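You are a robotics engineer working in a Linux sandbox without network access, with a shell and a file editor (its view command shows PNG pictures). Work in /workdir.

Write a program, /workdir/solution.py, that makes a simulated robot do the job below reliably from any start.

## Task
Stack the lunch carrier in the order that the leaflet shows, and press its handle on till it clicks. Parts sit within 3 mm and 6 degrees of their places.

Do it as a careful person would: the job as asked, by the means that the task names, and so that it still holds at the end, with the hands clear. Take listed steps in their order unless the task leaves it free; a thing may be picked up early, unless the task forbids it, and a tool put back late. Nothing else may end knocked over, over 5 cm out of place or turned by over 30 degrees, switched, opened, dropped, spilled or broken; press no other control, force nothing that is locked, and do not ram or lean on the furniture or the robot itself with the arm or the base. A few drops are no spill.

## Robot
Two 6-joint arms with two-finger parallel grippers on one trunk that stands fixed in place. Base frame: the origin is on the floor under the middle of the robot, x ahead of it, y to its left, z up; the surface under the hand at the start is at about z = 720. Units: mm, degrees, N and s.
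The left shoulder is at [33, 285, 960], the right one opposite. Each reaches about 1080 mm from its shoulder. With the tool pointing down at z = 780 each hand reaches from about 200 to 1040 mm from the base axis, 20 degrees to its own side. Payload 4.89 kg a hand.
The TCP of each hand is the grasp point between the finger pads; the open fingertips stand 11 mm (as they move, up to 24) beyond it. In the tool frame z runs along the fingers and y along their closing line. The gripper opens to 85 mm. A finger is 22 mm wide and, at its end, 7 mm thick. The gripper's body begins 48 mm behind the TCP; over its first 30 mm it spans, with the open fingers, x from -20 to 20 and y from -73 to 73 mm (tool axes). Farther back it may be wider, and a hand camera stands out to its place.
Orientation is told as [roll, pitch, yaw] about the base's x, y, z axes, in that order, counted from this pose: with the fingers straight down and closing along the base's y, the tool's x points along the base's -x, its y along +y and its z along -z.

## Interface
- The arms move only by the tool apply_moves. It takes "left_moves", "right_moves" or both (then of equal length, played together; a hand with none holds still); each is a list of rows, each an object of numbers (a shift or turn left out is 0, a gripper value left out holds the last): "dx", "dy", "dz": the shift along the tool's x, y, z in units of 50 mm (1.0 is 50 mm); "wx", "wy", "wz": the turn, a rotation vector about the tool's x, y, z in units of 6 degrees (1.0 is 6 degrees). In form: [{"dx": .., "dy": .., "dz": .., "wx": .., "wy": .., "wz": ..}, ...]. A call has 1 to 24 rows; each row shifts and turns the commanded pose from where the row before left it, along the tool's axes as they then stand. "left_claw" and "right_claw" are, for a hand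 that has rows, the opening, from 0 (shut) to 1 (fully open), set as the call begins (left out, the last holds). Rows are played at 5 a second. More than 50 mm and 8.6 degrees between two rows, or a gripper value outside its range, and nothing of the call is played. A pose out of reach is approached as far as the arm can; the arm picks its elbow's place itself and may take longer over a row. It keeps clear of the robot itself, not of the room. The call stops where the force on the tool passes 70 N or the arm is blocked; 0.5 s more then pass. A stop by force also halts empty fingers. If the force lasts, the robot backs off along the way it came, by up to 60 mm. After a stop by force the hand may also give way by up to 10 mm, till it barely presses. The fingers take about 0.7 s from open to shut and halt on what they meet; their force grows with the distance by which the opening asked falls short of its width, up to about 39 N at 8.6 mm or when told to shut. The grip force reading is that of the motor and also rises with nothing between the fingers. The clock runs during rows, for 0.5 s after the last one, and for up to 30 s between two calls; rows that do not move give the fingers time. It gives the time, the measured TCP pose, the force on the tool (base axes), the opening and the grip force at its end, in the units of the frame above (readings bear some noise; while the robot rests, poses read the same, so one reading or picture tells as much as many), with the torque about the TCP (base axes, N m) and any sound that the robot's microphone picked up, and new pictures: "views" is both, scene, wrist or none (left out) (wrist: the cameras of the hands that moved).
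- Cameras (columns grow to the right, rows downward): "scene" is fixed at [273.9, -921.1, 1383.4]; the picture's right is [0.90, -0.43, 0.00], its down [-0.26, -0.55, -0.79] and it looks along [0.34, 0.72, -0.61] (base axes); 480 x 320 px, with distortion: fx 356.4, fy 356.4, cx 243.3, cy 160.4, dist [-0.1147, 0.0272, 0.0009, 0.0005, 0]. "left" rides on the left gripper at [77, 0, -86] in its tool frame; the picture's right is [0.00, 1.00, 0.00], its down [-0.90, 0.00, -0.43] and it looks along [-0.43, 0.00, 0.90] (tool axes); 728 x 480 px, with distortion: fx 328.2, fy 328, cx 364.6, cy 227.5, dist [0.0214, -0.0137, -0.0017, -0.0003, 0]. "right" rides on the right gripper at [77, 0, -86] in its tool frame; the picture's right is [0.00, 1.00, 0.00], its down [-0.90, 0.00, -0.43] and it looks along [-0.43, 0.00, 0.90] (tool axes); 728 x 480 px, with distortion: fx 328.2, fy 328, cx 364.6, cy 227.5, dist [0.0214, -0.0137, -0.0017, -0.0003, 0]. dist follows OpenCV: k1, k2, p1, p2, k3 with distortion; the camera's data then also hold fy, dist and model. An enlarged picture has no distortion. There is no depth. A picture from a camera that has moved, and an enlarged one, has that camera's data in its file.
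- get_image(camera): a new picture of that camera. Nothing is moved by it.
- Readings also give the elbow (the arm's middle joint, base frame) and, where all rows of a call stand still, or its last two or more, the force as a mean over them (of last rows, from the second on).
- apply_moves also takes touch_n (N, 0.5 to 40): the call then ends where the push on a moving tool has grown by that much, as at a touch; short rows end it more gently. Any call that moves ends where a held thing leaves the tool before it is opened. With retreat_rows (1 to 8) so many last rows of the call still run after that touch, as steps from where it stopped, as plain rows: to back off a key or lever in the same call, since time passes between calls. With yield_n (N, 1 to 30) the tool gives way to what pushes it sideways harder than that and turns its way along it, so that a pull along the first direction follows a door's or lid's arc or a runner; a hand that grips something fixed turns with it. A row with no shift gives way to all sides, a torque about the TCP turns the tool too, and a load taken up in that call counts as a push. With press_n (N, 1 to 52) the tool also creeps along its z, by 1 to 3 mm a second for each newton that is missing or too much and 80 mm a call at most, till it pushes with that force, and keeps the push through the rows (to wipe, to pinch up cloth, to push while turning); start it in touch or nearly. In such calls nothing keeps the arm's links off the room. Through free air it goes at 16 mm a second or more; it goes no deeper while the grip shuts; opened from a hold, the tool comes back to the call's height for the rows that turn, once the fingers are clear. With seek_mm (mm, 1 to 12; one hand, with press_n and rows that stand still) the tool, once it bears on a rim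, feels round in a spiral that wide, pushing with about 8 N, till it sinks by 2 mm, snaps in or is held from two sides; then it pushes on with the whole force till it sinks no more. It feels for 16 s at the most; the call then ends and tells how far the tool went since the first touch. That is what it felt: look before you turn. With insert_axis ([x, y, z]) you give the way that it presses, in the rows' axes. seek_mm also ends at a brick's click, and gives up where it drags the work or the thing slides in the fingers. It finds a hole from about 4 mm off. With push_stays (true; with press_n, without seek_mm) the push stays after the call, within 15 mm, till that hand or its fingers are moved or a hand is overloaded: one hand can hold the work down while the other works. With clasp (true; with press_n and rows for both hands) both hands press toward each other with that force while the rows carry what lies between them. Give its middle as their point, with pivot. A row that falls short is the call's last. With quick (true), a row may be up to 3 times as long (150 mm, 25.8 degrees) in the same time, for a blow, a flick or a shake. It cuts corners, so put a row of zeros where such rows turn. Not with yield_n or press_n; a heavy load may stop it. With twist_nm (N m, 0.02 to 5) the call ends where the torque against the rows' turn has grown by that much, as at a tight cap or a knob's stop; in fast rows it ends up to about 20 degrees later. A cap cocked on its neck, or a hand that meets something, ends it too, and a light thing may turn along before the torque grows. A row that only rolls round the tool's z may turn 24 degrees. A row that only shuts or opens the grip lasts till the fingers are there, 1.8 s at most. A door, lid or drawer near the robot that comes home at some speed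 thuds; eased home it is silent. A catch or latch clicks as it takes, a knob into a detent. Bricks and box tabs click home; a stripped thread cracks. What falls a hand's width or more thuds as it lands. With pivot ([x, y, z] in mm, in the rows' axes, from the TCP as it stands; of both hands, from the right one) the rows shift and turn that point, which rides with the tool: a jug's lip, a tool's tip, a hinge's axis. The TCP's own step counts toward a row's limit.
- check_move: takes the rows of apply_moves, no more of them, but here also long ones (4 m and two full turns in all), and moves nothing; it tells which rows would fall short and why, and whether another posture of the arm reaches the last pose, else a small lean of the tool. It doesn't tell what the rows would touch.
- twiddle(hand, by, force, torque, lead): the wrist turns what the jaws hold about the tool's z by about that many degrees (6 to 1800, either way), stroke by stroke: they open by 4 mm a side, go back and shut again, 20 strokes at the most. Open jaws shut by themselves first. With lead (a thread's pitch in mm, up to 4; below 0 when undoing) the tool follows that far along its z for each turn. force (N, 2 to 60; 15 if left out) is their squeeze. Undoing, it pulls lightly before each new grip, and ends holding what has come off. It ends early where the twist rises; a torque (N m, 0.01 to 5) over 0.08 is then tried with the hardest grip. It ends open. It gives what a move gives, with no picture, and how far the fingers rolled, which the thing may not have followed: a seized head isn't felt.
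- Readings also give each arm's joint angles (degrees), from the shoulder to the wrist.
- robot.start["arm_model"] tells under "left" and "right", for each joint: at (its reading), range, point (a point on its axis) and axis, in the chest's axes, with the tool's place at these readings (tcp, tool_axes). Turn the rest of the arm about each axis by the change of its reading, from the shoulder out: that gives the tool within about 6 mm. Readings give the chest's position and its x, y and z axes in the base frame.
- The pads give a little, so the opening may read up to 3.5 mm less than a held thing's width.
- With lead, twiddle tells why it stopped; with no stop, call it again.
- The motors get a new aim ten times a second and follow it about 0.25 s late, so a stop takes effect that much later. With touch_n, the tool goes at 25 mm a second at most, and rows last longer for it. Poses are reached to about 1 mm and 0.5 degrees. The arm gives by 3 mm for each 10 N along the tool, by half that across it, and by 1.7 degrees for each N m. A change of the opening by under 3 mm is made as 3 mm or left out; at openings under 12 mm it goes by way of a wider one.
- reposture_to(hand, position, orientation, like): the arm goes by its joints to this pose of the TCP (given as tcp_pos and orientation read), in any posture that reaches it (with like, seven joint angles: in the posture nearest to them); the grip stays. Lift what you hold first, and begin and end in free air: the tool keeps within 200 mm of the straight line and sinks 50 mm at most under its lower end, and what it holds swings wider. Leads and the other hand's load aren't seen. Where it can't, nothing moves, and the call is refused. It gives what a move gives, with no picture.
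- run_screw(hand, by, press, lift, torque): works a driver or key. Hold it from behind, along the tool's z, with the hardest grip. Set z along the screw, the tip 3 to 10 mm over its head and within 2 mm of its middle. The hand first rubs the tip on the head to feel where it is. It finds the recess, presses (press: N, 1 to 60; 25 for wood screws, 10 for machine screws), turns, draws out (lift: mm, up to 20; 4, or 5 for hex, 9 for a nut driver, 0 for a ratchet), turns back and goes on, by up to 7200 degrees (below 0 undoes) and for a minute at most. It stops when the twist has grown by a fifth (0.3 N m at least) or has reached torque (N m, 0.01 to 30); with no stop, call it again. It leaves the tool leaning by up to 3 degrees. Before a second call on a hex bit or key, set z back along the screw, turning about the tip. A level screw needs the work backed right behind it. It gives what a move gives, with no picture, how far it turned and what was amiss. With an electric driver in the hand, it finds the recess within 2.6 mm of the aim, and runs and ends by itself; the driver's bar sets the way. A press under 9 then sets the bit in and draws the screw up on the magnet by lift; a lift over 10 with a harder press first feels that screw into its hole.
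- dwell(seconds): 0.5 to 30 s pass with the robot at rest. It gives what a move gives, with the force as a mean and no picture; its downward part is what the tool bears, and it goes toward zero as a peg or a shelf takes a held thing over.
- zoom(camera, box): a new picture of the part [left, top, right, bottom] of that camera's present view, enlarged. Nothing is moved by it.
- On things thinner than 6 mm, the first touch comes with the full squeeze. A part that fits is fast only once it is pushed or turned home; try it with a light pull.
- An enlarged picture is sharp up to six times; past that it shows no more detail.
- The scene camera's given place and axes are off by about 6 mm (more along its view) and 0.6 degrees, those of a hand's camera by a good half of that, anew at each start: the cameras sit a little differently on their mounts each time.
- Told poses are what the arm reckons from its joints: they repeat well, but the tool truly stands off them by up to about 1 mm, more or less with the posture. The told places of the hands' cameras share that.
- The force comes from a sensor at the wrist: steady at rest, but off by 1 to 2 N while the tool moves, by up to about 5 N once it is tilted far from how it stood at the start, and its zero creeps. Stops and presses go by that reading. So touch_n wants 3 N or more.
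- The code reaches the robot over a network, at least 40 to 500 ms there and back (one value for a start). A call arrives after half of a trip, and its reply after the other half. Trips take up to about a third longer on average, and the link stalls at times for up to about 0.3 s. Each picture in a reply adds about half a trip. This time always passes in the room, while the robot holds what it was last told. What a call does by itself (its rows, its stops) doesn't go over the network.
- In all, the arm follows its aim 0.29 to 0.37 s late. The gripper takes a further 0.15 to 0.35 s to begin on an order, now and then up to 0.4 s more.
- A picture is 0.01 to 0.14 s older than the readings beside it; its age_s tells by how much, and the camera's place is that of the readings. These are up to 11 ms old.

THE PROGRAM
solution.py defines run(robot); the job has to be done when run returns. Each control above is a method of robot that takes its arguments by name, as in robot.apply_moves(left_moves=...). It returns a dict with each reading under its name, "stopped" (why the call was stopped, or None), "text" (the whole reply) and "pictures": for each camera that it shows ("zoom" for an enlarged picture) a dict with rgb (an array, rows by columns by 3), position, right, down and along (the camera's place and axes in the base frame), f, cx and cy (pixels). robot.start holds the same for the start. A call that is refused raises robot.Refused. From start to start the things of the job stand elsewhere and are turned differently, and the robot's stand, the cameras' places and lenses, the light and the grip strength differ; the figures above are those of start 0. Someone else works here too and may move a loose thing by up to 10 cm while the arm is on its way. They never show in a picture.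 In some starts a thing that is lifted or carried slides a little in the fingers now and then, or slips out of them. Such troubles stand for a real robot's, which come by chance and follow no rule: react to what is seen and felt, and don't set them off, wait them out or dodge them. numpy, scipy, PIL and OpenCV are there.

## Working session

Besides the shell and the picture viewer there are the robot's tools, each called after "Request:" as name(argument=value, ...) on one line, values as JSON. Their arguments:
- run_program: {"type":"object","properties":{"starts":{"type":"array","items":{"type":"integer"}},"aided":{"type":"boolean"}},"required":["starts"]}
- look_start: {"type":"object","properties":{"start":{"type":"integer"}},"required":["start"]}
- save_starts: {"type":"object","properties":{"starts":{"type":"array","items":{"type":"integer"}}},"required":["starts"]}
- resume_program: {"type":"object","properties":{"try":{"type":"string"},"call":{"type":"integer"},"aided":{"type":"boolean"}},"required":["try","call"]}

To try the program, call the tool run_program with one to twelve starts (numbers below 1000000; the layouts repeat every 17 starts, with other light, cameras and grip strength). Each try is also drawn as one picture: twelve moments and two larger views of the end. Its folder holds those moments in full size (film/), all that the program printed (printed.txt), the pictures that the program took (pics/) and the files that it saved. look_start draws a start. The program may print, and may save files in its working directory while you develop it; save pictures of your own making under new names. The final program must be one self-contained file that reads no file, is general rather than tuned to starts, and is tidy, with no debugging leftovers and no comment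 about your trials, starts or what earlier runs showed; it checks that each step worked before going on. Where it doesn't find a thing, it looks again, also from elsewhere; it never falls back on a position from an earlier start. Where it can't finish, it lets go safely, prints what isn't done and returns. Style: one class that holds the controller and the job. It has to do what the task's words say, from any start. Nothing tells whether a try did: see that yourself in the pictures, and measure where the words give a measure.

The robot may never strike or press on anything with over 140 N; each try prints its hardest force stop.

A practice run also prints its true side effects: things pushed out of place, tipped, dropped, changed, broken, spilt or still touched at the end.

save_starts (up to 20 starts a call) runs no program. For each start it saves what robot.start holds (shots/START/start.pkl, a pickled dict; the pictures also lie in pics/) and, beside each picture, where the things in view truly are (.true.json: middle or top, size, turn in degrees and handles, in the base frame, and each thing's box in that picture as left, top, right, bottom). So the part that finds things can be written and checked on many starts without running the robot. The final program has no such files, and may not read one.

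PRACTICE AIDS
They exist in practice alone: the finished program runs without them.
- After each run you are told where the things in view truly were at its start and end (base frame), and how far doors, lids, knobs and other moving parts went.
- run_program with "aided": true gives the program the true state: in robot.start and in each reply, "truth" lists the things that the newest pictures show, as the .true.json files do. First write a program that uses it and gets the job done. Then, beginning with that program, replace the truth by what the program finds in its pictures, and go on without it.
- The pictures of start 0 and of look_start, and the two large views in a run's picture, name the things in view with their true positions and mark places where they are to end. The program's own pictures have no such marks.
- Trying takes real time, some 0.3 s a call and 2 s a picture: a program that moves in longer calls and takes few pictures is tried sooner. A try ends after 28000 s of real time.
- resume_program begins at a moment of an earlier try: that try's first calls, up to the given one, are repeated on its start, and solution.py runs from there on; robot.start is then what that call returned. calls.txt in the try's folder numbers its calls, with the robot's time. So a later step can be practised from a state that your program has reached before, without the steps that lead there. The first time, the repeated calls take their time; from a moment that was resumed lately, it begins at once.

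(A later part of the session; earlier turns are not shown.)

```bash
cd /workdir && cat src/h_work.py
```

```text
    # ------------------------------------------------------------ keeping track of things

    def refit(self, view, name, share=0.7):
        """The fit of a thing close to where it was last seen."""
        return rated_fit(view, self.shapes[name], [resting(self.things[name])], ON_TABLE, 5.0, self.solids([name]),
                         share, spin=True)

    def confirm(self, view, name):
        """Whether the picture shows a thing close to where it was last seen; if so, notes its exact place."""
        result = self.refit(view, name)
        if result.good:
            self.things[name] = result.pose
        return result.good

    def search_near(self, view, name):
        """Searches around a thing's last place: on the table, propped on something, or on the carrier."""
        place = self.things[name][:2, 3]
        ways = [(ON_TABLE, 0)]
        if name != "frame":
            ways += [(PROPPED_UP, 12), (PROPPED_UP, self.seat_height("lid") + NESTING)]
        return any(self.identify([name], [view], (place - 170, place + 170), freedom, TABLE + height)
                   for freedom, height in ways)

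    def take_stock(self, view, but):
        """Looks for the other loose things that the picture should show, in case one has been moved."""
        for name in [name for name in self.things if name not in (but, "leaflet")]:
            shape, place = self.shapes[name], self.things[name]
            in_sight = visible_outline(view, shape, place, self.solids([name]))
            if len(in_sight.points) > 0.9 * len(shape.outline) and not self.refit(view, name).good:
                self.identify([name], [view], (place[:2, 3] - 130, place[:2, 3] + 130))

    def find(self, name):
        """Looks for a thing where it was last seen, then from other sides, then all over the table."""
        place = carry(self.things[name], 25 * Z)
        hand = self.fitter if self.span(self.fitter, place) < max(800, self.span(self.helper, place)) else self.helper
        self.make_way(hand)
        for attempt in range(4):
            self.go_to_see(hand, place, 440 if attempt else 380, attempt)
            view = self.look(hand)
            if self.confirm(view, name) or self.search_near(view, name):
                self.take_stock(view, name)
                return
        if not any(self.identify([name], self.survey(stations)) for stations in SURVEYS):
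            raise RuntimeError(f"the {name} is not to be seen")

    def measure_load(self, view, holder):
        """Finds how the part really lies in the holder's fingers; returns whether it could be made out."""
        load = self.load[holder]
        tool = view.tool if holder == view.hand else self.tool(holder)
        pinch, play = tool @ pose(11 * Z), (6, 0.7, 6, 3, 6, 0.5) if load.name == "handle" else (8, 2, 6, 3, 6, 8)
        starts = [pinch @ pose([along, 0, out], turn([roll, swing, 0])) @ pose(-11 * Z) @ load.offset
                  for along, swing, roll, out in product((0, -6, 6), (0, -8, 8), (0, -6, 6), (0, 7))]
        best = rated_fit(view.of_load, SHAPES[load.name], starts, play, 6.0, spin=True, prior=starts[0], about=pinch)
        if best.good:
            load.offset = inverse(tool) @ best.pose
        return best.good

    # ------------------------------------------------------------ taking and setting down

    def feel_towards(self, hand, goal, step, force):
        """Goes straight to the goal unless something is felt on the way; returns whether it was."""
        return any(self.line(hand, stage, step, touch_n=force) for stage in path_between(self.aim[hand], goal, 48, 90))

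    def grasp(self, hand, name, grip):
        """Closes the fingers and checks that they hold the part."""
        self.set_fingers(hand, 0)
        if not grip.width[0] < self.opening(hand) < grip.width[1]:
            self.set_fingers(hand, grip.opening)
            raise RuntimeError(f"the {hand} hand missed the {name}")
        self.load[hand] = Record(name=name, grip=grip, offset=inverse(self.tool(hand)) @ self.things[name])

    def release(self, hand):
        load, self.load[hand] = self.load[hand], None
        self.things[load.name] = self.tool(hand) @ load.offset
        self.set_fingers(hand, load.grip.opening)

    def over_frame(self, p, within):
        return "frame" in self.things and np.linalg.norm(p[:2, 3] - self.things["frame"][:2, 3]) < within

    def lift(self, name, least):
        """How far a part has to be lifted to be free, which is further on the carrier."""
        place = self.things[name]
        return max(least, TABLE + HOVER + 10 - place[2, 3]) if self.over_frame(place, 60) else least

    def best_grip(self, hand, name, anyhow=False):
        """The handiest grip on a part where it is, or None; unless anyhow, it must serve for the next step too."""
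        place, best, least = self.things[name], None, np.inf
        lying = lean(place) > 45
        but = [name, "frame"] if self.over_frame(place, 60) else [name]
        for grip in grips_for(name, lying, anyhow):
            cost = grip.cost
            for height in (0, self.lift(name, APPROACH)):
                if cost < least:
                    cost += self.pose_cost(hand, shifted(place @ grip.tool, height * Z), but, grip.opening)
            if cost < least and not (anyhow or lying):
                cost += self.best_turn(hand, name, inverse(grip.tool), place @ grip.tool)[0]
            if cost < least:
                best, least = grip, cost
        return best

    def approach(self, hand, name, grip, heights):
        """Goes down to a grip in stages, seeing at each that the part is still there; returns the grip's pose."""
        self.make_way(hand)
        self.travel(hand, shifted(self.things[name] @ grip.tool, self.lift(name, APPROACH) * Z), grip.opening)
        for height in (*heights, None):
            if not self.confirm(self.look_at(hand, name), name):
                raise RuntimeError(f"the {name} is no longer where it was")
            goal = resting(self.things[name]) @ grip.tool
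            if height is not None and self.feel_towards(hand, shifted(goal, height * Z), 4, 4) \
                    and self.tool(hand)[2, 3] > goal[2, 3] + 8:
                raise RuntimeError(f"the {hand} hand met something on its way to the {name}")
        return goal

    def take(self, hand, name, grip):
        self.approach(hand, name, grip, (25, 0))
        self.grasp(hand, name, grip)
        self.rise(hand, self.lift(name, CARRY))

    def free_spots(self, hand):
        """Bare places on the table that both this hand and the fitter reach, the best first."""
        spots = spots_in(*self.table_area, TABLE, 25)
        room = distances(spots + 10 * Z, self.obstacles())
        cost = np.linalg.norm(spots - self.tool(hand)[:3, 3], axis=1) / 4 + 2 * np.maximum(0, 180 - room) \
            + np.maximum(0, self.span(self.fitter, spots) - 680) + np.maximum(0, self.span(hand, spots) - 780)
        for i in np.flatnonzero(room > 100):
            patch = spots_in(spots[i] - 70, spots[i] + 70, TABLE, 3)
            clutter = [np.abs(agreement(view, patch, X)).mean() for view in self.overviews
                       if in_picture(view, patch).all() and not hidden(view.eye, patch[::37], view.solids).any()]
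            cost[i] += 600 * min(clutter, default=0.2)
        return [spots[i] for i in np.argsort(cost) if room[i] > 100]

    def set_down(self, hand):
        """Puts the held part on a free place where the fitter can get at it."""
        load, tried = self.load[hand], []
        self.make_way(hand)
        for spot in self.free_spots(hand):
            if len(tried) == 3 or any(np.linalg.norm(spot - other) < 100 for other in tried):
                continue
            tools = [standing(*spot[:2], yaw) @ load.grip.rest @ inverse(load.offset) for yaw in range(0, 360, 20)]
            costs = [self.pose_cost(hand, shifted(tool, APPROACH * Z), load=load, least=15)
                     + np.linalg.norm(difference(tool, self.tool(hand))[3:]) / 4 for tool in tools]
            goal = tools[int(np.argmin(costs))]
            if not np.isfinite(min(costs) + self.pose_cost(hand, goal, load=load, least=15)):
                continue
            tried.append(spot)
            self.travel(hand, shifted(goal, CARRY * Z))
            self.measure_load(self.look(hand), hand)
            yaw = heading(self.tool(hand) @ load.offset @ inverse(load.grip.rest))
            goal = standing(*spot[:2], yaw) @ load.grip.rest @ inverse(load.offset)
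            self.settle(hand, shifted(goal, CARRY * Z))
            touched = self.feel_towards(hand, shifted(goal, 8 * Z), 5, 6) \
                or self.feel_towards(hand, shifted(goal, -12 * Z), 1.5, 3.5)
            if touched and self.tool(hand)[2, 3] < goal[2, 3] + 12:
                self.release(hand)
                self.rise(hand, APPROACH)
                return
            self.rise(hand, APPROACH)
        raise RuntimeError(f"there is no place to set the {load.name} down")

    def hand_over(self, giver):
        """Turns the handle upright by passing it from one hand to the other."""
        taker, load, back = OTHER[giver], self.load[giver], pose(-APPROACH * Z)
        options = []
        for x, y, yaw, grip in product((430, 510, 590), (-90, 0, 90), (0, 25, -25), grips_for("handle")):
            place = standing(x, y, yaw + 90 - 90 * SIDE[giver], TABLE + 70) @ pose(rotation=turn(45 * X))
            given, taken = place @ inverse(load.offset), place @ grip.tool
            cost = self.pose_cost(giver, given, load=load, least=25) + self.pose_cost(giver, given @ back, least=25)
            if np.isfinite(cost):
                cost += sum(self.pose_cost(taker, tool, (), grip.opening, least=25) for tool in (taken, taken @ back))
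                cost += np.linalg.norm(given[:3, 3] - self.tool(giver)[:3, 3]) / 20
                options.append((cost + self.crowding(place[None, :3, 3])[0], given, grip))
        cost, given, grip = min(options, key=lambda option: option[0], default=(np.inf, None, None))
        if not np.isfinite(cost):
            raise RuntimeError("there is no room to pass the handle over")
        self.travel(giver, given)
        self.measure_load(self.look(giver), giver)
        self.travel(taker, self.tool(giver) @ load.offset @ grip.tool @ back, grip.opening)
        if not self.measure_load(self.look(taker), giver):
            raise RuntimeError(f"the handle cannot be made out in the {giver} hand")
        self.things["handle"] = self.tool(giver) @ load.offset
        goal = self.things["handle"] @ grip.tool
        self.settle(taker, goal @ back)
        if self.feel_towards(taker, goal, 4, 4):
            raise RuntimeError(f"the {taker} hand met something on its way to the handle")
        self.grasp(taker, "handle", grip)
        self.release(giver)
        self.line(giver, self.aim[giver] @ back, 12)
        self.park(giver)

    def fetch(self, name):
        """Gets a part into a hand that can fit it, and returns that hand."""
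        for _ in range(4):
            self.find(name)
            lying = lean(self.things[name]) > 45
            hands = (self.helper, self.fitter) if lying else (self.fitter, self.helper)
            for anyhow, hand in product((False, True), hands):
                grip = self.best_grip(hand, name, anyhow)
                if grip:
                    break
            else:
                raise RuntimeError(f"the {name} is out of reach")
            self.take(hand, name, grip)
            if lying and not anyhow:
                self.hand_over(hand)
                hand = OTHER[hand]
            if not anyhow and np.isfinite(self.best_turn(hand, name, self.load[hand].offset)[0]):
                return hand
            self.set_down(hand)
        raise RuntimeError(f"no grip on the {name} serves to fit it")

    def clear_hands(self):
        """Draws the hands back from whatever they are near, and sets down what they hold."""
        for hand in sorted(HANDS, key=lambda h: self.load[h] is not None):
            if self.tool(hand)[2, 3] < TABLE + 200:
                self.line(hand, self.aim[hand] @ pose(-50 * Z), 10)
            if self.over_frame(self.tool(hand), 140) and self.tool(hand)[2, 3] < TABLE + HOVER + 60:
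                self.rise(hand, TABLE + HOVER + 75 - self.tool(hand)[2, 3])
        for hand in HANDS:
            if self.load[hand]:
                self.set_down(hand)

    # ------------------------------------------------------------ building the carrier

    def seat_height(self, name):
        """How high above the frame's underside a part belongs."""
        if name == "handle":
            return STRAP_TOP - SOCKET_DEPTH
        return BASE_TOP + sum(part in HUES for part in self.stacked) * (TIN_HEIGHT - NESTING)

    def on_axis(self, height, yaw):
        """A pose between the frame's straps."""
        return resting(self.things["frame"]) @ standing(0, 0, yaw, height)

    def best_turn(self, hand, name, offset, start=None):
        """The cost of the handiest of the equivalent turns in which a part can be fitted, and that turn."""
        wrist = (self.angles(hand) if start is None else self.reach(hand, start))[5]

        def cost(yaw):
            tools = [self.on_axis(height, yaw) @ inverse(offset) for height in (HOVER, self.seat_height(name))]
            awkward = sum(self.pose_cost(hand, tool, ["frame", name], 20) for tool in tools)
            return awkward + 0.2 * abs(self.reach(hand, tools[0])[5] - wrist) if np.isfinite(awkward) else awkward

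        return min((cost(yaw), yaw) for yaw in range(0, 360, 30 if name == "lid" else 180))

    def sight_carrier(self, hand):
        """Looks at the carrier past the held part, and for it if it has been moved."""
        load, shape = self.load[hand], self.shapes["frame"]
        for attempt in range(4):
            hover = self.on_axis(HOVER + 10, self.best_turn(hand, load.name, load.offset)[1]) @ inverse(load.offset)
            options = []
            for x, y in product((-50, 0, 50), (-160, -110, 110, 160)):
                tool = hover @ pose([x, y, -25 * attempt])
                view = self.imagined_view(hand, tool)
                view.solids = placed(gripper_solids(self.opening(hand)), tool) \
                    + placed(SHAPES[load.name].solids, tool @ load.offset)
                seen = len(visible_outline(view, shape, self.things["frame"]).points) / len(shape.outline)
                cost = self.pose_cost(hand, tool, load=load, least=12) - 150 * seen + 0.1 * np.hypot(x, y)
                options.append((cost + 0.03 * np.linalg.norm(difference(tool, self.tool(hand))[:3]), tool))
            cost, tool = sorted(options, key=lambda option: option[0])[attempt]
            if not np.isfinite(cost):
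                break
            self.travel(hand, tool)
            if self.confirm(self.look_at(hand, "frame"), "frame"):
                return
            self.search_near(self.look(hand), "frame")
        raise RuntimeError("the carrier is not to be seen")

    def measure_carrier(self, view):
        """Finds the carrier's exact place under the held part; returns the merit of the fit."""
        carrier, frame, others = self.shapes["frame"], resting(self.things["frame"]), self.solids(["frame"])
        starts = [shifted(frame, step) for step in (0 * X, 3 * X, -3 * X, 3 * Y, -3 * Y)]
        result = rated_fit(view, carrier, starts, (3, 3, 0.7, 0.02, 0.02, 0.7), 6.0, others, 0.15, prior=frame)
        if result.merit > 0.3:
            # The parts have some play on the straps, so the straps have the last word.
            others += placed(carrier.solids[len(FRAME.solids):], result.pose)
            self.things["frame"] = fit(view, FRAME, result.pose, (1.5, 0.02, 0.02, 0.02, 0.02, 0.02), 3.5, others,
                                       about=result.pose).pose
        return result.merit

    def line_up(self, hand, yaw, height, shift=0.0):
        """Holds the part exactly between the straps, going by a picture of both; returns the carrier's merit."""
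        load, view = self.load[hand], self.look(hand)
        if not self.measure_load(view, hand):
            raise RuntimeError(f"the {load.name} cannot be made out in the {hand} hand")
        view.solids = view.of_load.solids + self.load_solids(hand)
        carrier_merit = self.measure_carrier(view)
        self.settle(hand, self.on_axis(height, yaw) @ pose(shift * X) @ inverse(load.offset))
        return carrier_merit

    def hover(self, hand):
        """Brings the held part over the carrier, wherever that is by now; returns the part's turn on it."""
        load = self.load[hand]
        for least_merit in (0.56, 0.3, 0.3):
            yaw = self.best_turn(hand, load.name, load.offset)[1]
            self.travel(hand, self.on_axis(HOVER, yaw) @ inverse(load.offset))
            if self.line_up(hand, yaw, HOVER) > least_merit:
                return yaw
            self.sight_carrier(hand)
        raise RuntimeError(f"the carrier cannot be made out under the {load.name}")

    def free_side(self, hand):
        """The way along the tool's y in which a step aside suits the arm better."""
        return min((1, -1), key=lambda side: self.pose_cost(hand, self.aim[hand] @ pose(55 * side * Y)))

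    def load_height(self, hand):
        return (self.tool(hand) @ self.load[hand].offset)[2, 3] - self.things["frame"][2, 3]

    def lower_to(self, hand, height, step, force):
        """Lowers the held part to a height on the carrier; returns whether it met something before."""
        drop = self.load_height(hand) - height
        return drop > 1 and self.feel_towards(hand, shifted(self.aim[hand], -drop * Z), step, force)

    def put_on(self, hand):
        """Threads the held part onto the straps, seats it and lets go."""
        load = self.load[hand]
        seat = self.seat_height(load.name)
        entry = {"handle": STRAP_TOP, "lid": seat + 12}.get(load.name, STRAP_TOP - EAR_BOTTOM)
        ready = HOVER if load.name == "handle" else entry + 7
        yaw = self.hover(hand)
        if self.lower_to(hand, ready, 5, 4):
            raise RuntimeError(f"the {load.name} met something above the carrier")
        for shift in (0, 0, 1.3, -1.3, 2.5, -2.5):
            if load.name == "handle":
                # Right over the straps the handle hides them from the camera.
                self.settle(hand, self.aim[hand] @ pose(55 * self.free_side(hand) * Y))
            self.line_up(hand, yaw, ready, shift)
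            stages = ((entry + 7, 4, 4), (max(entry - 12, seat + 7), 1.5, 3.5), (seat + 7, 5, 7), (seat - 7, 1.2, 4))
            any(self.lower_to(hand, *stage) for stage in stages)
            if self.load_height(hand) < seat + 2.5:
                self.release(hand)
                self.rise(hand, TABLE + HOVER + 75 - self.tool(hand)[2, 3])
                return
            self.line(hand, shifted(self.aim[hand], max(0, ready - self.load_height(hand)) * Z), 8)
        raise RuntimeError(f"the {load.name} does not go on")

    def is_seated(self, name):
        """Whether a look at the carrier shows the part in its place."""
        hand, seat_height = self.fitter, self.seat_height(name)
        self.make_way(hand)
        for attempt in range(2):
            self.go_to_see(hand, carry(self.things["frame"], (seat_height + 40) * Z), 260, attempt)
            view, seat = self.look(hand), self.on_axis(seat_height, 0)
            result = rated_fit(view, SHAPES[name], [seat], (5, 5, 8, 2, 2, 4), 6.0, self.solids([name]), spin=True)
            if not result.good:
                continue
            self.things[name] = result.pose
            if sits_in(name, result.pose, seat):
                return True
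            carrier = self.refit(view, "frame", share=0.15)
            if carrier.good:
                self.things["frame"] = carrier.pose
                if sits_in(name, result.pose, self.on_axis(seat_height, 0)):
                    return True
        return False

    def press_home(self):
        """Presses on the handle with shut fingers until it clicks, then tries it with a light pull."""
        hand = self.fitter
        self.things["handle"] = self.on_axis(self.seat_height("handle"), 0)
        grip = self.best_grip(hand, "handle")
        if grip is None:
            raise RuntimeError("the handle is out of reach")
        goal = self.approach(hand, "handle", grip, (35,))
        self.set_fingers(hand, 0)
        if not self.feel_towards(hand, shifted(goal, 14 * Z), 1.5, 4):
            raise RuntimeError("the fingers did not meet the handle")
        self.heard = ""
        for force in (15, 30, 48):
            self.play(hand, [self.aim[hand]] * 8, press_n=force)
            if "snap" in self.heard or "click" in self.heard:
                break
        self.line(hand, shifted(goal, 35 * Z), 8)
        self.set_fingers(hand, grip.opening)
        if not self.confirm(self.look(hand), "handle"):
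            raise RuntimeError("the handle has moved under the press")
        goal = self.things["handle"] @ grip.tool
        if self.feel_towards(hand, goal, 4, 4):
            raise RuntimeError("the fingers met something beside the handle")
        self.grasp(hand, "handle", grip)
        holds = self.feel_towards(hand, shifted(goal, 7 * Z), 1.0, 4.5)
        self.settle(hand, goal)
        self.release(hand)
        self.rise(hand, APPROACH)
        if not holds:
            raise RuntimeError("the handle has not clicked home")

    def install(self, name):
        """Gets one part into its place, going on from whatever state it finds."""
        self.clear_hands()
        if not (self.over_frame(self.things[name], 100) and self.is_seated(name)):
            self.find("frame")
            self.put_on(self.fetch(name))
            if not self.is_seated(name):
                raise RuntimeError(f"the {name} does not sit in its place")
        if name == "handle":
            self.press_home()
        self.stacked[name] = pose(self.seat_height(name) * Z)
        self.shapes["frame"] = carrier_shape(self.stacked)
        del self.things[name]

    # ------------------------------------------------------------ the whole job

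    def attempt(self, step, *arguments, tries=1):
        """Runs a step, anew after any trouble, and returns whether it worked; a slip costs a third of a try."""
        while tries > 0:
            try:
                step(*arguments)
                return True
            except (RuntimeError, ValueError, self.robot.Refused) as trouble:
                print(f"Trouble: {trouble}.")
                tries -= 1 / 3 if "slipped" in str(trouble) else 1
        return False

    def let_go(self, hand):
        """Lowers a part that is still held until it bears on something, and leaves it there."""
        if self.load[hand]:
            self.feel_towards(hand, shifted(self.aim[hand], (TABLE - self.aim[hand][2, 3]) * Z), 3, 4)
            self.release(hand)
            self.rise(hand, APPROACH)

    def run(self):
        ready = self.attempt(self.get_bearings, tries=2) and self.attempt(self.read_leaflet, tries=2)
        if ready and all(self.attempt(self.install, name, tries=8) for name in self.order + ["lid", "handle"]):
            print(f"Done: {', '.join(self.stacked)} are stacked, and the handle holds.")
        else:
            left_over = [name for name in (*self.order, "lid", "handle") if name not in self.stacked]
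            print(f"Not done. Still to fit: {', '.join(left_over)}.")
        self.attempt(self.clear_hands)
        for step, hand in product((self.let_go, self.park), HANDS):
            self.attempt(step, hand)


def run(robot):
    LunchCarrierJob(robot).run()
```

```bash
cd /workdir && cat src/d_pic.py src/e_find.py src/f_arm.py
```

```text
# ---------------------------------------------------------------- pictures

def make_view(picture, mount=np.eye(4), solids=()):
    """A picture with its camera; mount corrects the told camera pose, solids are in the way."""
    axes = np.c_[picture["right"], picture["down"], picture["along"]]
    told = pose(picture["position"], Rotation.from_matrix(axes).as_matrix())
    image = picture["rgb"].astype(np.float32)
    image *= 128 / max(float(np.median(image[::4, ::4])), 30)
    camera = told @ mount
    return Record(told=told, camera=camera, eye=camera[:3, 3], image=image, solids=list(solids), blurred={}, field=None,
                  focal=np.array([picture["f"], picture.get("fy", picture["f"])], float),
                  centre=np.array([picture["cx"], picture["cy"]], float),
                  dist=np.array(picture.get("dist", np.zeros(5)), float),
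                  size=np.array(image.shape[1::-1], float))


def project(view, points):
    local = (np.asarray(points, float) - view.eye) @ view.camera[:3, :3]
    xy = np.clip(local[..., :2] / np.maximum(local[..., 2:], 1.0), -1.7, 1.7)
    if view.dist.any():
        k1, k2, p1, p2, k3 = view.dist
        x, y = xy[..., 0], xy[..., 1]
        r2 = np.minimum(x * x + y * y, 2.5)
        radial = 1 + r2 * (k1 + r2 * (k2 + r2 * k3))
        xy = np.stack([x * radial + 2 * p1 * x * y + p2 * (r2 + 2 * x * x),
                       y * radial + 2 * p2 * x * y + p1 * (r2 + 2 * y * y)], -1)
    return xy * view.focal + view.centre


def in_picture(view, points, margin=4):
    pixel = project(view, points)
    ahead = (points - view.eye) @ view.camera[:3, 2] > 20
    return ahead & (pixel >= margin).all(-1) & (pixel < view.size - margin).all(-1)


def colours(view, points, blur=0.7):
    """The picture's colours where the points appear."""
    blur = max(0.5, round(2 * blur) / 2)
    if blur not in view.blurred:
        view.blurred[blur] = cv2.GaussianBlur(view.image, (0, 0), blur)
    pixel = project(view, points).astype(np.float32)
    count = pixel.size // 2
    grid = np.resize(pixel, (count // 256 + 1, 256, 2))
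    found = cv2.remap(view.blurred[blur], grid, None, cv2.INTER_LINEAR, borderMode=cv2.BORDER_REPLICATE)
    return found.reshape(-1, 3)[:count].reshape(pixel.shape[:-1] + (3,))


def visible_outline(view, shape, p, others=()):
    points, tangent, normal, dark, usable = silhouette(shape, p, view.eye)
    usable &= in_picture(view, points)
    index = np.flatnonzero(usable)
    solids = placed(shape.solids, p) + view.solids + list(others)
    index = index[~hidden(view.eye, points[index] + 0.6 * normal[index], solids)]
    return Record(points=points[index], tangent=tangent[index], normal=normal[index], dark=dark[index])


def edges_near(view, outline, reach):
    """Offsets (mm) and strengths (0 to 1) of the picture's best edges across each outline point."""
    depth = (outline.points - view.eye) @ view.camera[:3, 2]
    pixel_mm = np.median(depth) / view.focal[0]
    step = max(0.7 * pixel_mm, reach / 24)
    half = int(np.ceil(reach / step)) + 2
    offsets = np.arange(-half, half + 1) * step
    along = np.linspace(-1, 1, 5) * max(1.0, 2 * pixel_mm)
    grid = (outline.points[:, None, None] + outline.normal[:, None, None] * offsets[:, None, None]
            + outline.tangent[:, None, None] * along[:, None])
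    profile = colours(view, grid, max(0.8, 0.8 * step / pixel_mm)).mean(2)
    slope = (profile[:, 2:] - profile[:, :-2]) / (profile[:, 1:-1].mean(2, keepdims=True) + 60) * 188
    light = slope.mean(2)
    size = np.sqrt(light ** 2 + 0.5 * ((slope - light[..., None]) ** 2).mean(2))
    size[(outline.dark[:, None] > 0) & (light < 0)] = 0
    left, middle, right = size[:, :-2], size[:, 1:-1], size[:, 2:]
    peak = (middle > left) & (middle >= right)
    place = offsets[2:-2] + step * np.where(peak, 0.5 * (left - right) / np.minimum(left - 2 * middle + right, -1e-6), 0)
    floor = max(2.0, 2.5 * np.quantile(size, 0.35))
    strength = peak * middle ** 2 / (middle ** 2 + floor ** 2)
    strength *= np.sqrt(middle / (cv2.dilate(middle, np.ones((1, 11), np.uint8)) + 1e-6))
    best = np.argsort(-strength, 1)[:, :4]
    return np.take_along_axis(place, best, 1), np.take_along_axis(strength, best, 1), pixel_mm


def fit(view, shape, guess, freedom, reach=6.0, others=(), prior=None, about=None):
    """Fits a shape's outline to a picture.

    freedom holds the spreads of the six errors of the prior (else the guess), along and round the axes of about.
    The result has the pose, the share of the outline that lies on edges, and the information gained.
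    """
    prior = guess if prior is None else prior
    about = pose(prior[:3, 3]) if about is None else about
    basis = np.kron(np.eye(2), about[:3, :3].T)
    basis[:3, 3:] = about[:3, :3].T @ np.radians(np.cross(np.eye(3), about[:3, 3] - prior[:3, 3])).T
    stiffness = basis.T @ np.diag(1 / np.square(np.asarray(freedom, float))) @ basis
    result = Record(pose=guess, view=view, support=0.0, information=np.zeros((6, 6)))
    for span in [s for s in (reach, reach / 2, reach / 4) if s > 2.0] + [2.0, 1.5]:
        p = result.pose
        outline = visible_outline(view, shape, p, others)
        if len(outline.points) < 8:
            break
        offset, strength, pixel_mm = edges_near(view, outline, span)
        jacobian = np.c_[outline.normal, np.radians(np.cross(outline.points - p[:3, 3], outline.normal))]
        finest = max(0.2, 0.6 * pixel_mm)
        step, pull = np.zeros(6), difference(prior, p)
        for width in np.maximum(span * np.geomspace(0.5, 0.12, 12), finest):
            match = strength * np.exp(-0.5 * ((offset - (jacobian @ step)[:, None]) / width) ** 2)
            share = match / (match.sum(1, keepdims=True) + 0.15) / (6 * width ** 2)
            information = jacobian.T @ (jacobian * share.sum(1, keepdims=True))
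            step = np.linalg.solve(information + stiffness, jacobian.T @ (share * offset).sum(1) + stiffness @ pull)
        match = strength * np.exp(-0.5 * ((offset - (jacobian @ step)[:, None]) / (2 * finest)) ** 2)
        result = Record(pose=nudged(p, step), view=view, support=float(match.max(1).mean()), information=information)
    return result


# ---------------------------------------------------------------- finding things

ON_TABLE = (20, 20, 1.5, 0.15, 0.15, 10)
PROPPED_UP = (20, 20, 8, 5, 5, 10)
CONVINCING = 0.85


def edge_field(view):
    """The edge direction at each pixel as a doubled angle, up to 1 long, and 0 where the hand is."""
    if view.field is None:
        image = cv2.GaussianBlur(view.image, (0, 0), 1.0)
        slope = cv2.Sobel(image, -1, 1, 0) + 1j * cv2.Sobel(image, -1, 0, 1)
        slope *= 47 / (image.mean(2, keepdims=True) + 60)
        energy = (np.abs(slope) ** 2).mean(2)
        field = (slope ** 2).mean(2) / (energy + max(4.0, 9 * np.quantile(energy, 0.35)))
        rows, columns = np.mgrid[:image.shape[0]:4, :image.shape[1]:4]
        rays = np.c_[(np.c_[columns.ravel(), rows.ravel()] - view.centre) / view.focal, np.ones(rows.size)]
        free = ~hidden(view.eye, carry(view.camera, 200 * rays), view.solids).reshape(rows.shape)
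        field *= np.kron(free, np.ones((4, 4)))[:field.shape[0], :field.shape[1]]
        field[[0, -1]], field[:, [0, -1]] = 0, 0
        view.field = field.astype(np.complex64)
    return view.field


def agreement(view, points, tangents):
    """1 where an edge runs along the tangent at a point, -1 where it runs across, 0 where there is none."""
    pixel = project(view, points)
    way = (project(view, points + tangents) - pixel) @ [1, 1j]
    index = np.clip(np.rint(pixel), 0, view.size - 1).astype(int)
    return -(edge_field(view)[index[..., 1], index[..., 0]] * np.conj(way) ** 2).real / (np.abs(way) ** 2 + 1e-9)


def match_template(view, template, spots, yaw):
    """How well the picture's edges follow a template at each of the spots."""
    template = moved_outline(template, standing(0, 0, yaw, 0))
    parts = np.array_split(spots[:, None], len(spots) // 2000 + 1)
    return np.concatenate([agreement(view, part + template[:, :3], template[:, 3:6]).mean(1) for part in parts])


def merit(view, shape, p, others=(), share=0.7):
    """How well a picture bears a pose out; it counts for less if under that share of the outline is in sight."""
    outline = visible_outline(view, shape, p, others)
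    return agreement(view, outline.points, outline.tangent).sum() / max(len(outline.points), share * len(shape.outline))


def rated_fit(view, shape, starts, freedom, reach, others=(), share=0.7, spin=False, **options):
    """The best of the fits from several starts, with its merit and whether that is good enough.

    A round outline fits at any turn, so with spin all turns about the thing's own axis are tried as well.
    """
    def rated(start):
        result = fit(view, shape, start, freedom, reach, others, **options)
        result.merit = merit(view, shape, result.pose, others, share)
        result.good = result.merit > shape.least_merit
        return result

    best = rated(starts[0])
    for start in starts[1:]:
        if best.merit < CONVINCING:
            best = max(best, rated(start), key=lambda result: result.merit)
    if spin and shape.marks is not None and 0.3 < best.merit < CONVINCING:
        turns = (best.pose @ standing(0, 0, yaw, 0) for yaw in np.arange(-90, 90, 0.75))
        spun = rated(max(turns, key=lambda p: merit(view, shape, p, others, share=2)))
        if spun.merit > best.merit + 0.02:
            return spun
    return best


def spots_in(low, high, z, step):
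    x, y = np.meshgrid(np.arange(low[0], high[0] + step, step), np.arange(low[1], high[1] + step, step))
    return np.c_[x.ravel(), y.ravel(), np.full(x.size, z)]


def best_places(view, template, spots, yaws, count, least):
    """The best matches of a template that lie apart from each other, as poses."""
    if not len(spots):
        return []
    scores = np.zeros((len(yaws), len(spots)))
    for row, yaw in zip(scores, yaws):
        likely = np.argsort(-match_template(view, template[::4], spots, yaw))[:max(1500, len(spots) // 12)]
        row[likely] = match_template(view, template, spots[likely], yaw)
    best, found = scores.max(0), []
    while len(found) < count and best.max() > least:
        i = best.argmax()
        found.append(pose(spots[i], turn(yaws[scores[:, i].argmax()] * Z)))
        best[np.linalg.norm(spots - spots[i], axis=1) < 30] = 0
    return found


def best_turns(view, shape, place, count=2):
    """The turns about a place at which a shape's marks show best."""
    if shape.marks is None:
        return [place]
    spots, yaws = spots_in(place[:2, 3] - 2, place[:2, 3] + 2, place[2, 3], 2), np.arange(0, 180, 1.5)
    scores, found = np.array([match_template(view, shape.marks, spots, yaw).max() for yaw in yaws]), []
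    for _ in range(count):
        yaw = yaws[scores.argmax()]
        found.append(place @ pose(rotation=turn(yaw * Z)))
        scores[np.abs(wrapped(yaws - yaw, 180)) < 10] = -1
    return found


def hue_saturation(view, rgb):
    """Hue and saturation of colours, with the cast of the picture's grey parts taken out."""
    sample = view.image[::6, ::6].reshape(-1, 3)
    grey = np.median(sample[sample.min(1) >= np.median(sample.min(1))], 0)
    balanced = (rgb * (grey.mean() / grey) / 255).astype(np.float32)
    hsv = cv2.cvtColor(balanced.reshape(-1, 1, 3), cv2.COLOR_RGB2HSV).reshape(rgb.shape)
    return hsv[..., 0], hsv[..., 1]


def seen_colours(views, p, points):
    """Hue, saturation and brightness at those of a thing's points that are in sight."""
    points, found = carry(p, points), [np.zeros((0, 3))]
    for view in views:
        seen = points[in_picture(view, points) & ~hidden(view.eye, points, view.solids)]
        if len(seen):
            rgb = colours(view, seen)
            found.append(np.c_[(*hue_saturation(view, rgb), rgb.mean(1))])
    return np.vstack(found)


def tin_colour(views, p):
    ears = [[x, y, 47.5] for x in (-72, -66, 66, 72) for y in (-10.5, 10.5)]
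    hue, saturation, _ = seen_colours(views, p, ears).T
    for name, wanted in HUES.items():
        if len(hue) and np.mean((np.abs(wrapped(hue - wanted)) < 20) & (saturation > 0.35)) >= 0.6:
            return name
    return None


def looks_like_lid(views, p):
    knob = seen_colours(views, p, ring(31, 4, 6)[:, :3])
    top = seen_colours(views, p, ring(11, 40, 12)[:, :3])
    return len(knob) > 0 and len(top) > 0 and np.median(top[:, 1]) < 0.3 and \
        np.median(knob[:, 2]) < 0.7 * np.median(top[:, 2])


def is_wood(hue, saturation):
    return (np.abs(wrapped(hue - 14)) < 22) & (saturation > 0.22)


def guesses(view, shape, low, high, taken, level):
    """Poses at which a shape may rest at a level between two corners, clear of the taken solids."""
    def spots(z, step):
        grid = spots_in(low, high, z, step)
        return grid[in_picture(view, grid, -20) & (distances(grid + 10 * Z, taken) > 5)]

    if shape is LEAFLET:
        return best_places(view, shape.coarse, spots(level, 4), np.arange(-9, 10, 1.5), 2, 0.12)
    if shape is not HANDLE:
        places = best_places(view, shape.coarse, spots(level, 2.5), [0], 4, 0.2)
        return [p for place in places for p in best_turns(view, shape, place)]
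    found = []
    for rests in ([np.eye(4)], [HANDLE_ON_ITS_SIDE, HALF_TURN @ HANDLE_ON_ITS_SIDE]):
        height = carry(rests[0], GRIP_HEIGHT * Z)[2]
        grid = spots(level + height, 2.5)
        if len(grid):
            grid = grid[is_wood(*hue_saturation(view, colours(view, grid, 2)))]
        for place in best_places(view, shape.coarse, grid, np.arange(0, 180, 4), 2, 0.3):
            found += [shifted(place, -height * Z) @ rest for rest in rests]
    return found


def search(views, shape, low, high, others=(), freedom=ON_TABLE, level=TABLE):
    """Fits of a shape in the pictures, the best first, each with the view that shows it."""
    found = []
    for view in views:
        for guess in guesses(view, shape, low, high, others, level):
            found.append(rated_fit(view, shape, [guess], freedom, 5.0, others))
    return sorted(found, key=lambda result: -result.merit)


def is_thing(name, result):
    """Whether a fit shows the thing of that name."""
    if name in HUES:
        return result.good and tin_colour([result.view], result.pose) == name
    return result.good and (name != "lid" or looks_like_lid([result.view], result.pose))


def leaflet_order(view, leaflet):
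    """The tins' colours from the bottom up in the leaflet's drawing of the finished carrier, or None."""
    grid = spots_in([28, 14], [76, 100], 0, 1.0)
    points = carry(leaflet @ LEAFLET_FACE, grid)
    hue, saturation = hue_saturation(view, colours(view, points))
    heights = {}
    for name, wanted in HUES.items():
        band = (np.abs(wrapped(hue - wanted)) < 18) & (saturation > 0.45) & in_picture(view, points)
        if band.sum() < 300 or np.std(grid[band, 1]) > 14:
            return None
        heights[name] = np.median(grid[band, 1])
    order = sorted(heights, key=heights.get)
    return order if min(np.diff([heights[name] for name in order])) > 14 else None


def solve_mount(sightings):
    """The camera mount that makes the sightings of one standing tin agree, and their worst disagreement."""
    first = sightings[0].pose
    weights = [np.linalg.inv(np.linalg.cholesky(
        np.linalg.inv(s.information + 1e-3 * np.eye(6)) + np.diag([0.25] * 3 + [0.05] * 3) ** 2)) for s in sightings]

    def errors(x):
        mount, tin = nudged(np.eye(4), x[:6]), standing(x[6], x[7], x[8], TABLE + x[9])
        return [difference(s.view.told @ mount @ inverse(s.view.camera) @ s.pose, tin) for s in sightings]

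    def residuals(x):
        return np.r_[np.concatenate([w @ e for w, e in zip(weights, errors(x))]),
                     x[:6] / [3, 3, 8, 0.5, 0.5, 0.5], x[9] / 0.15]

    x = least_squares(residuals, np.r_[np.zeros(6), first[:2, 3], heading(first), 0], loss="soft_l1", f_scale=2).x
    return nudged(np.eye(4), x[:6]), max(np.linalg.norm(e[:3]) for e in errors(x))


# ---------------------------------------------------------------- arms and grips

JOINTS = [0, 1, 3, 4, 5, 6]
JOINT_MARGIN = np.array([5, 5, 14, 5, 5, 7])


def arm_links(model, angles):
    """The tool's pose and the joints' points and axes, in the base frame."""
    chain, points, axes = model.chest, [], []
    for point, axis, change in zip(model.points, model.axes, angles - model.at):
        points.append(carry(chain, point))
        axes.append(chain[:3, :3] @ axis)
        rotation = cv2.Rodrigues(axis * np.radians(change))[0]
        chain = chain @ pose(point - rotation @ point, rotation)
    return chain @ model.tool, np.array(points), np.array(axes)


def arm_angles(model, goal, angles, on_the_way=False):
    """Joint angles for a tool pose, followed from the given ones; None if it is out of reach.

    On the way to a goal the wrist cannot unwind, but the joints may come closer to their limits.
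    """
    angles, margin = np.array(angles, float), JOINT_MARGIN - 3 * on_the_way
    for _ in range(30):
        tool, points, axes = arm_links(model, angles)
        error = difference(goal, tool) * [1, 1, 1, 4, 4, 4]
        if np.linalg.norm(error) < 0.5:
            if not on_the_way:
                angles[5] = wrapped(angles[5])
            inside = (angles > model.low + margin).all() and (angles < model.high - margin).all()
            return angles if inside and abs(angles[4] - 90) < 73 - margin[4] else None
        jacobian = np.c_[np.radians(np.cross(axes, tool[:3, 3] - points)), 4 * axes].T
        step = np.linalg.solve(jacobian.T @ jacobian + 0.01 * np.eye(6), jacobian.T @ error)
        angles += step * min(1, 25 / np.abs(step).max())
        angles[2] = max(angles[2], 6)
    return None


def hand_spheres(opening):
    """Rows of centre and radius that cover the hand, its camera and the wrist, in the tool frame."""
    tip, half = fingertip(opening), opening / 2
    rows = [[0, 0, -85, 38], [0, 0, -125, 42], [0, 0, -180, 48], [0, 0, -240, 55],
            [80, 0, -98, 30], [50, 0, -120, 25]]
    for side in (1, -1):
        rows += [[6, side * (half + 4), tip - 5, 5], [-6, side * (half + 4), tip - 5, 5],
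                 [0, side * (half + 6), tip - 22, 11], [0, side * (half + 10), tip - 45, 16],
                 [0, side * (38 + half / 3), -58, 23], [0, side * 35, -85, 25]]
    return np.array(rows, float)


def body_points(name):
    points = SHAPES[name].outline[::6, :3]
    return np.vstack([points, ring(0, 53, 16)[:, :3]]) if name != "handle" else points


def path_between(start, goal, step, turn_step=7.0, long_way=False):
    """Poses along a straight line, with the turn about the vertical taken the short or the long way."""
    change = Rotation.from_matrix(goal[:3, :3] @ start[:3, :3].T).as_quat()
    yaw = wrapped(np.degrees(2 * np.arctan2(change[2], change[3])))
    tilt = turn_vector(turn(-yaw * Z) @ goal[:3, :3] @ start[:3, :3].T)
    if long_way:
        yaw -= np.copysign(360, yaw)
    shift = goal[:3, 3] - start[:3, 3]
    count = int(np.ceil(max(np.linalg.norm(shift) / step, np.hypot(yaw, np.linalg.norm(tilt)) / turn_step, 1)))
    return [pose(start[:3, 3] + t * shift, turn(t * yaw * Z) @ turn(t * tilt) @ start[:3, :3])
            for t in np.arange(1, count + 1) / count]


def grips_for(name, lying=False, anyhow=False):
    """Ways to hold a part: the tool's pose in the part's frame, the opening before and the width held.

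    With anyhow, grips that only serve to bring the part to a better place are included.
    """
    if name in HUES:
        ways = [(standing(0, 0, angle + end, 0) @ pose([TIN_WALL, 0, TIN_HEIGHT + 8], turn(flip * Z) @ FINGERS_DOWN),
                 22, (2.0, 8.5), abs(angle - 90))
                for angle, end, flip in product((90, 65, 115, 38, 142) if anyhow else (90,), (0, 180), (90, -90))]
    elif name == "lid":
        ways = [(pose(41 * Z, turn(yaw * Z) @ FINGERS_DOWN), 46, (20, 27), 0) for yaw in range(0, 360, 30)]
    elif lying:
        ways = [(pose([36 * end, 15, CROSSBAR_HEIGHT], np.c_[facing * X, facing * Z, -Y]), 14, (0.8, 6.5), 0)
                for end, facing in product((1, -1), (1, -1)) if anyhow or end == facing]
        ways += [(pose([STRAP_OFFSET * end, 20, 18], np.c_[facing * Z, -facing * X, -Y]), 28, (12, 20), 60)
                 for end, facing in product((1, -1), (1, -1)) if anyhow]
    else:
        ways = [(pose([x, 0, GRIP_HEIGHT], turn(yaw * Z) @ turn(roll * X) @ FINGERS_DOWN) @ pose(-11 * Z), 40, (15, 22),
                 abs(x) + 3 * abs(roll))
                for x, roll in (product((0, 28, -28), (0, 20, -20)) if anyhow else [(0, 0)]) for yaw in (0, 180)]
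    tilts = (0, 20, -20, 32, -32) if anyhow else (0, 20, -20) if lying else (0,)
    return [Record(tool=tool @ pose(21 * Z, turn(tilt * Y)) @ pose(-21 * Z), cost=cost + 5 * abs(tilt),
                   opening=opening, width=width, rest=HANDLE_ON_ITS_SIDE if lying else np.eye(4))
            for tilt, (tool, opening, width, cost) in product(tilts, ways)]
```

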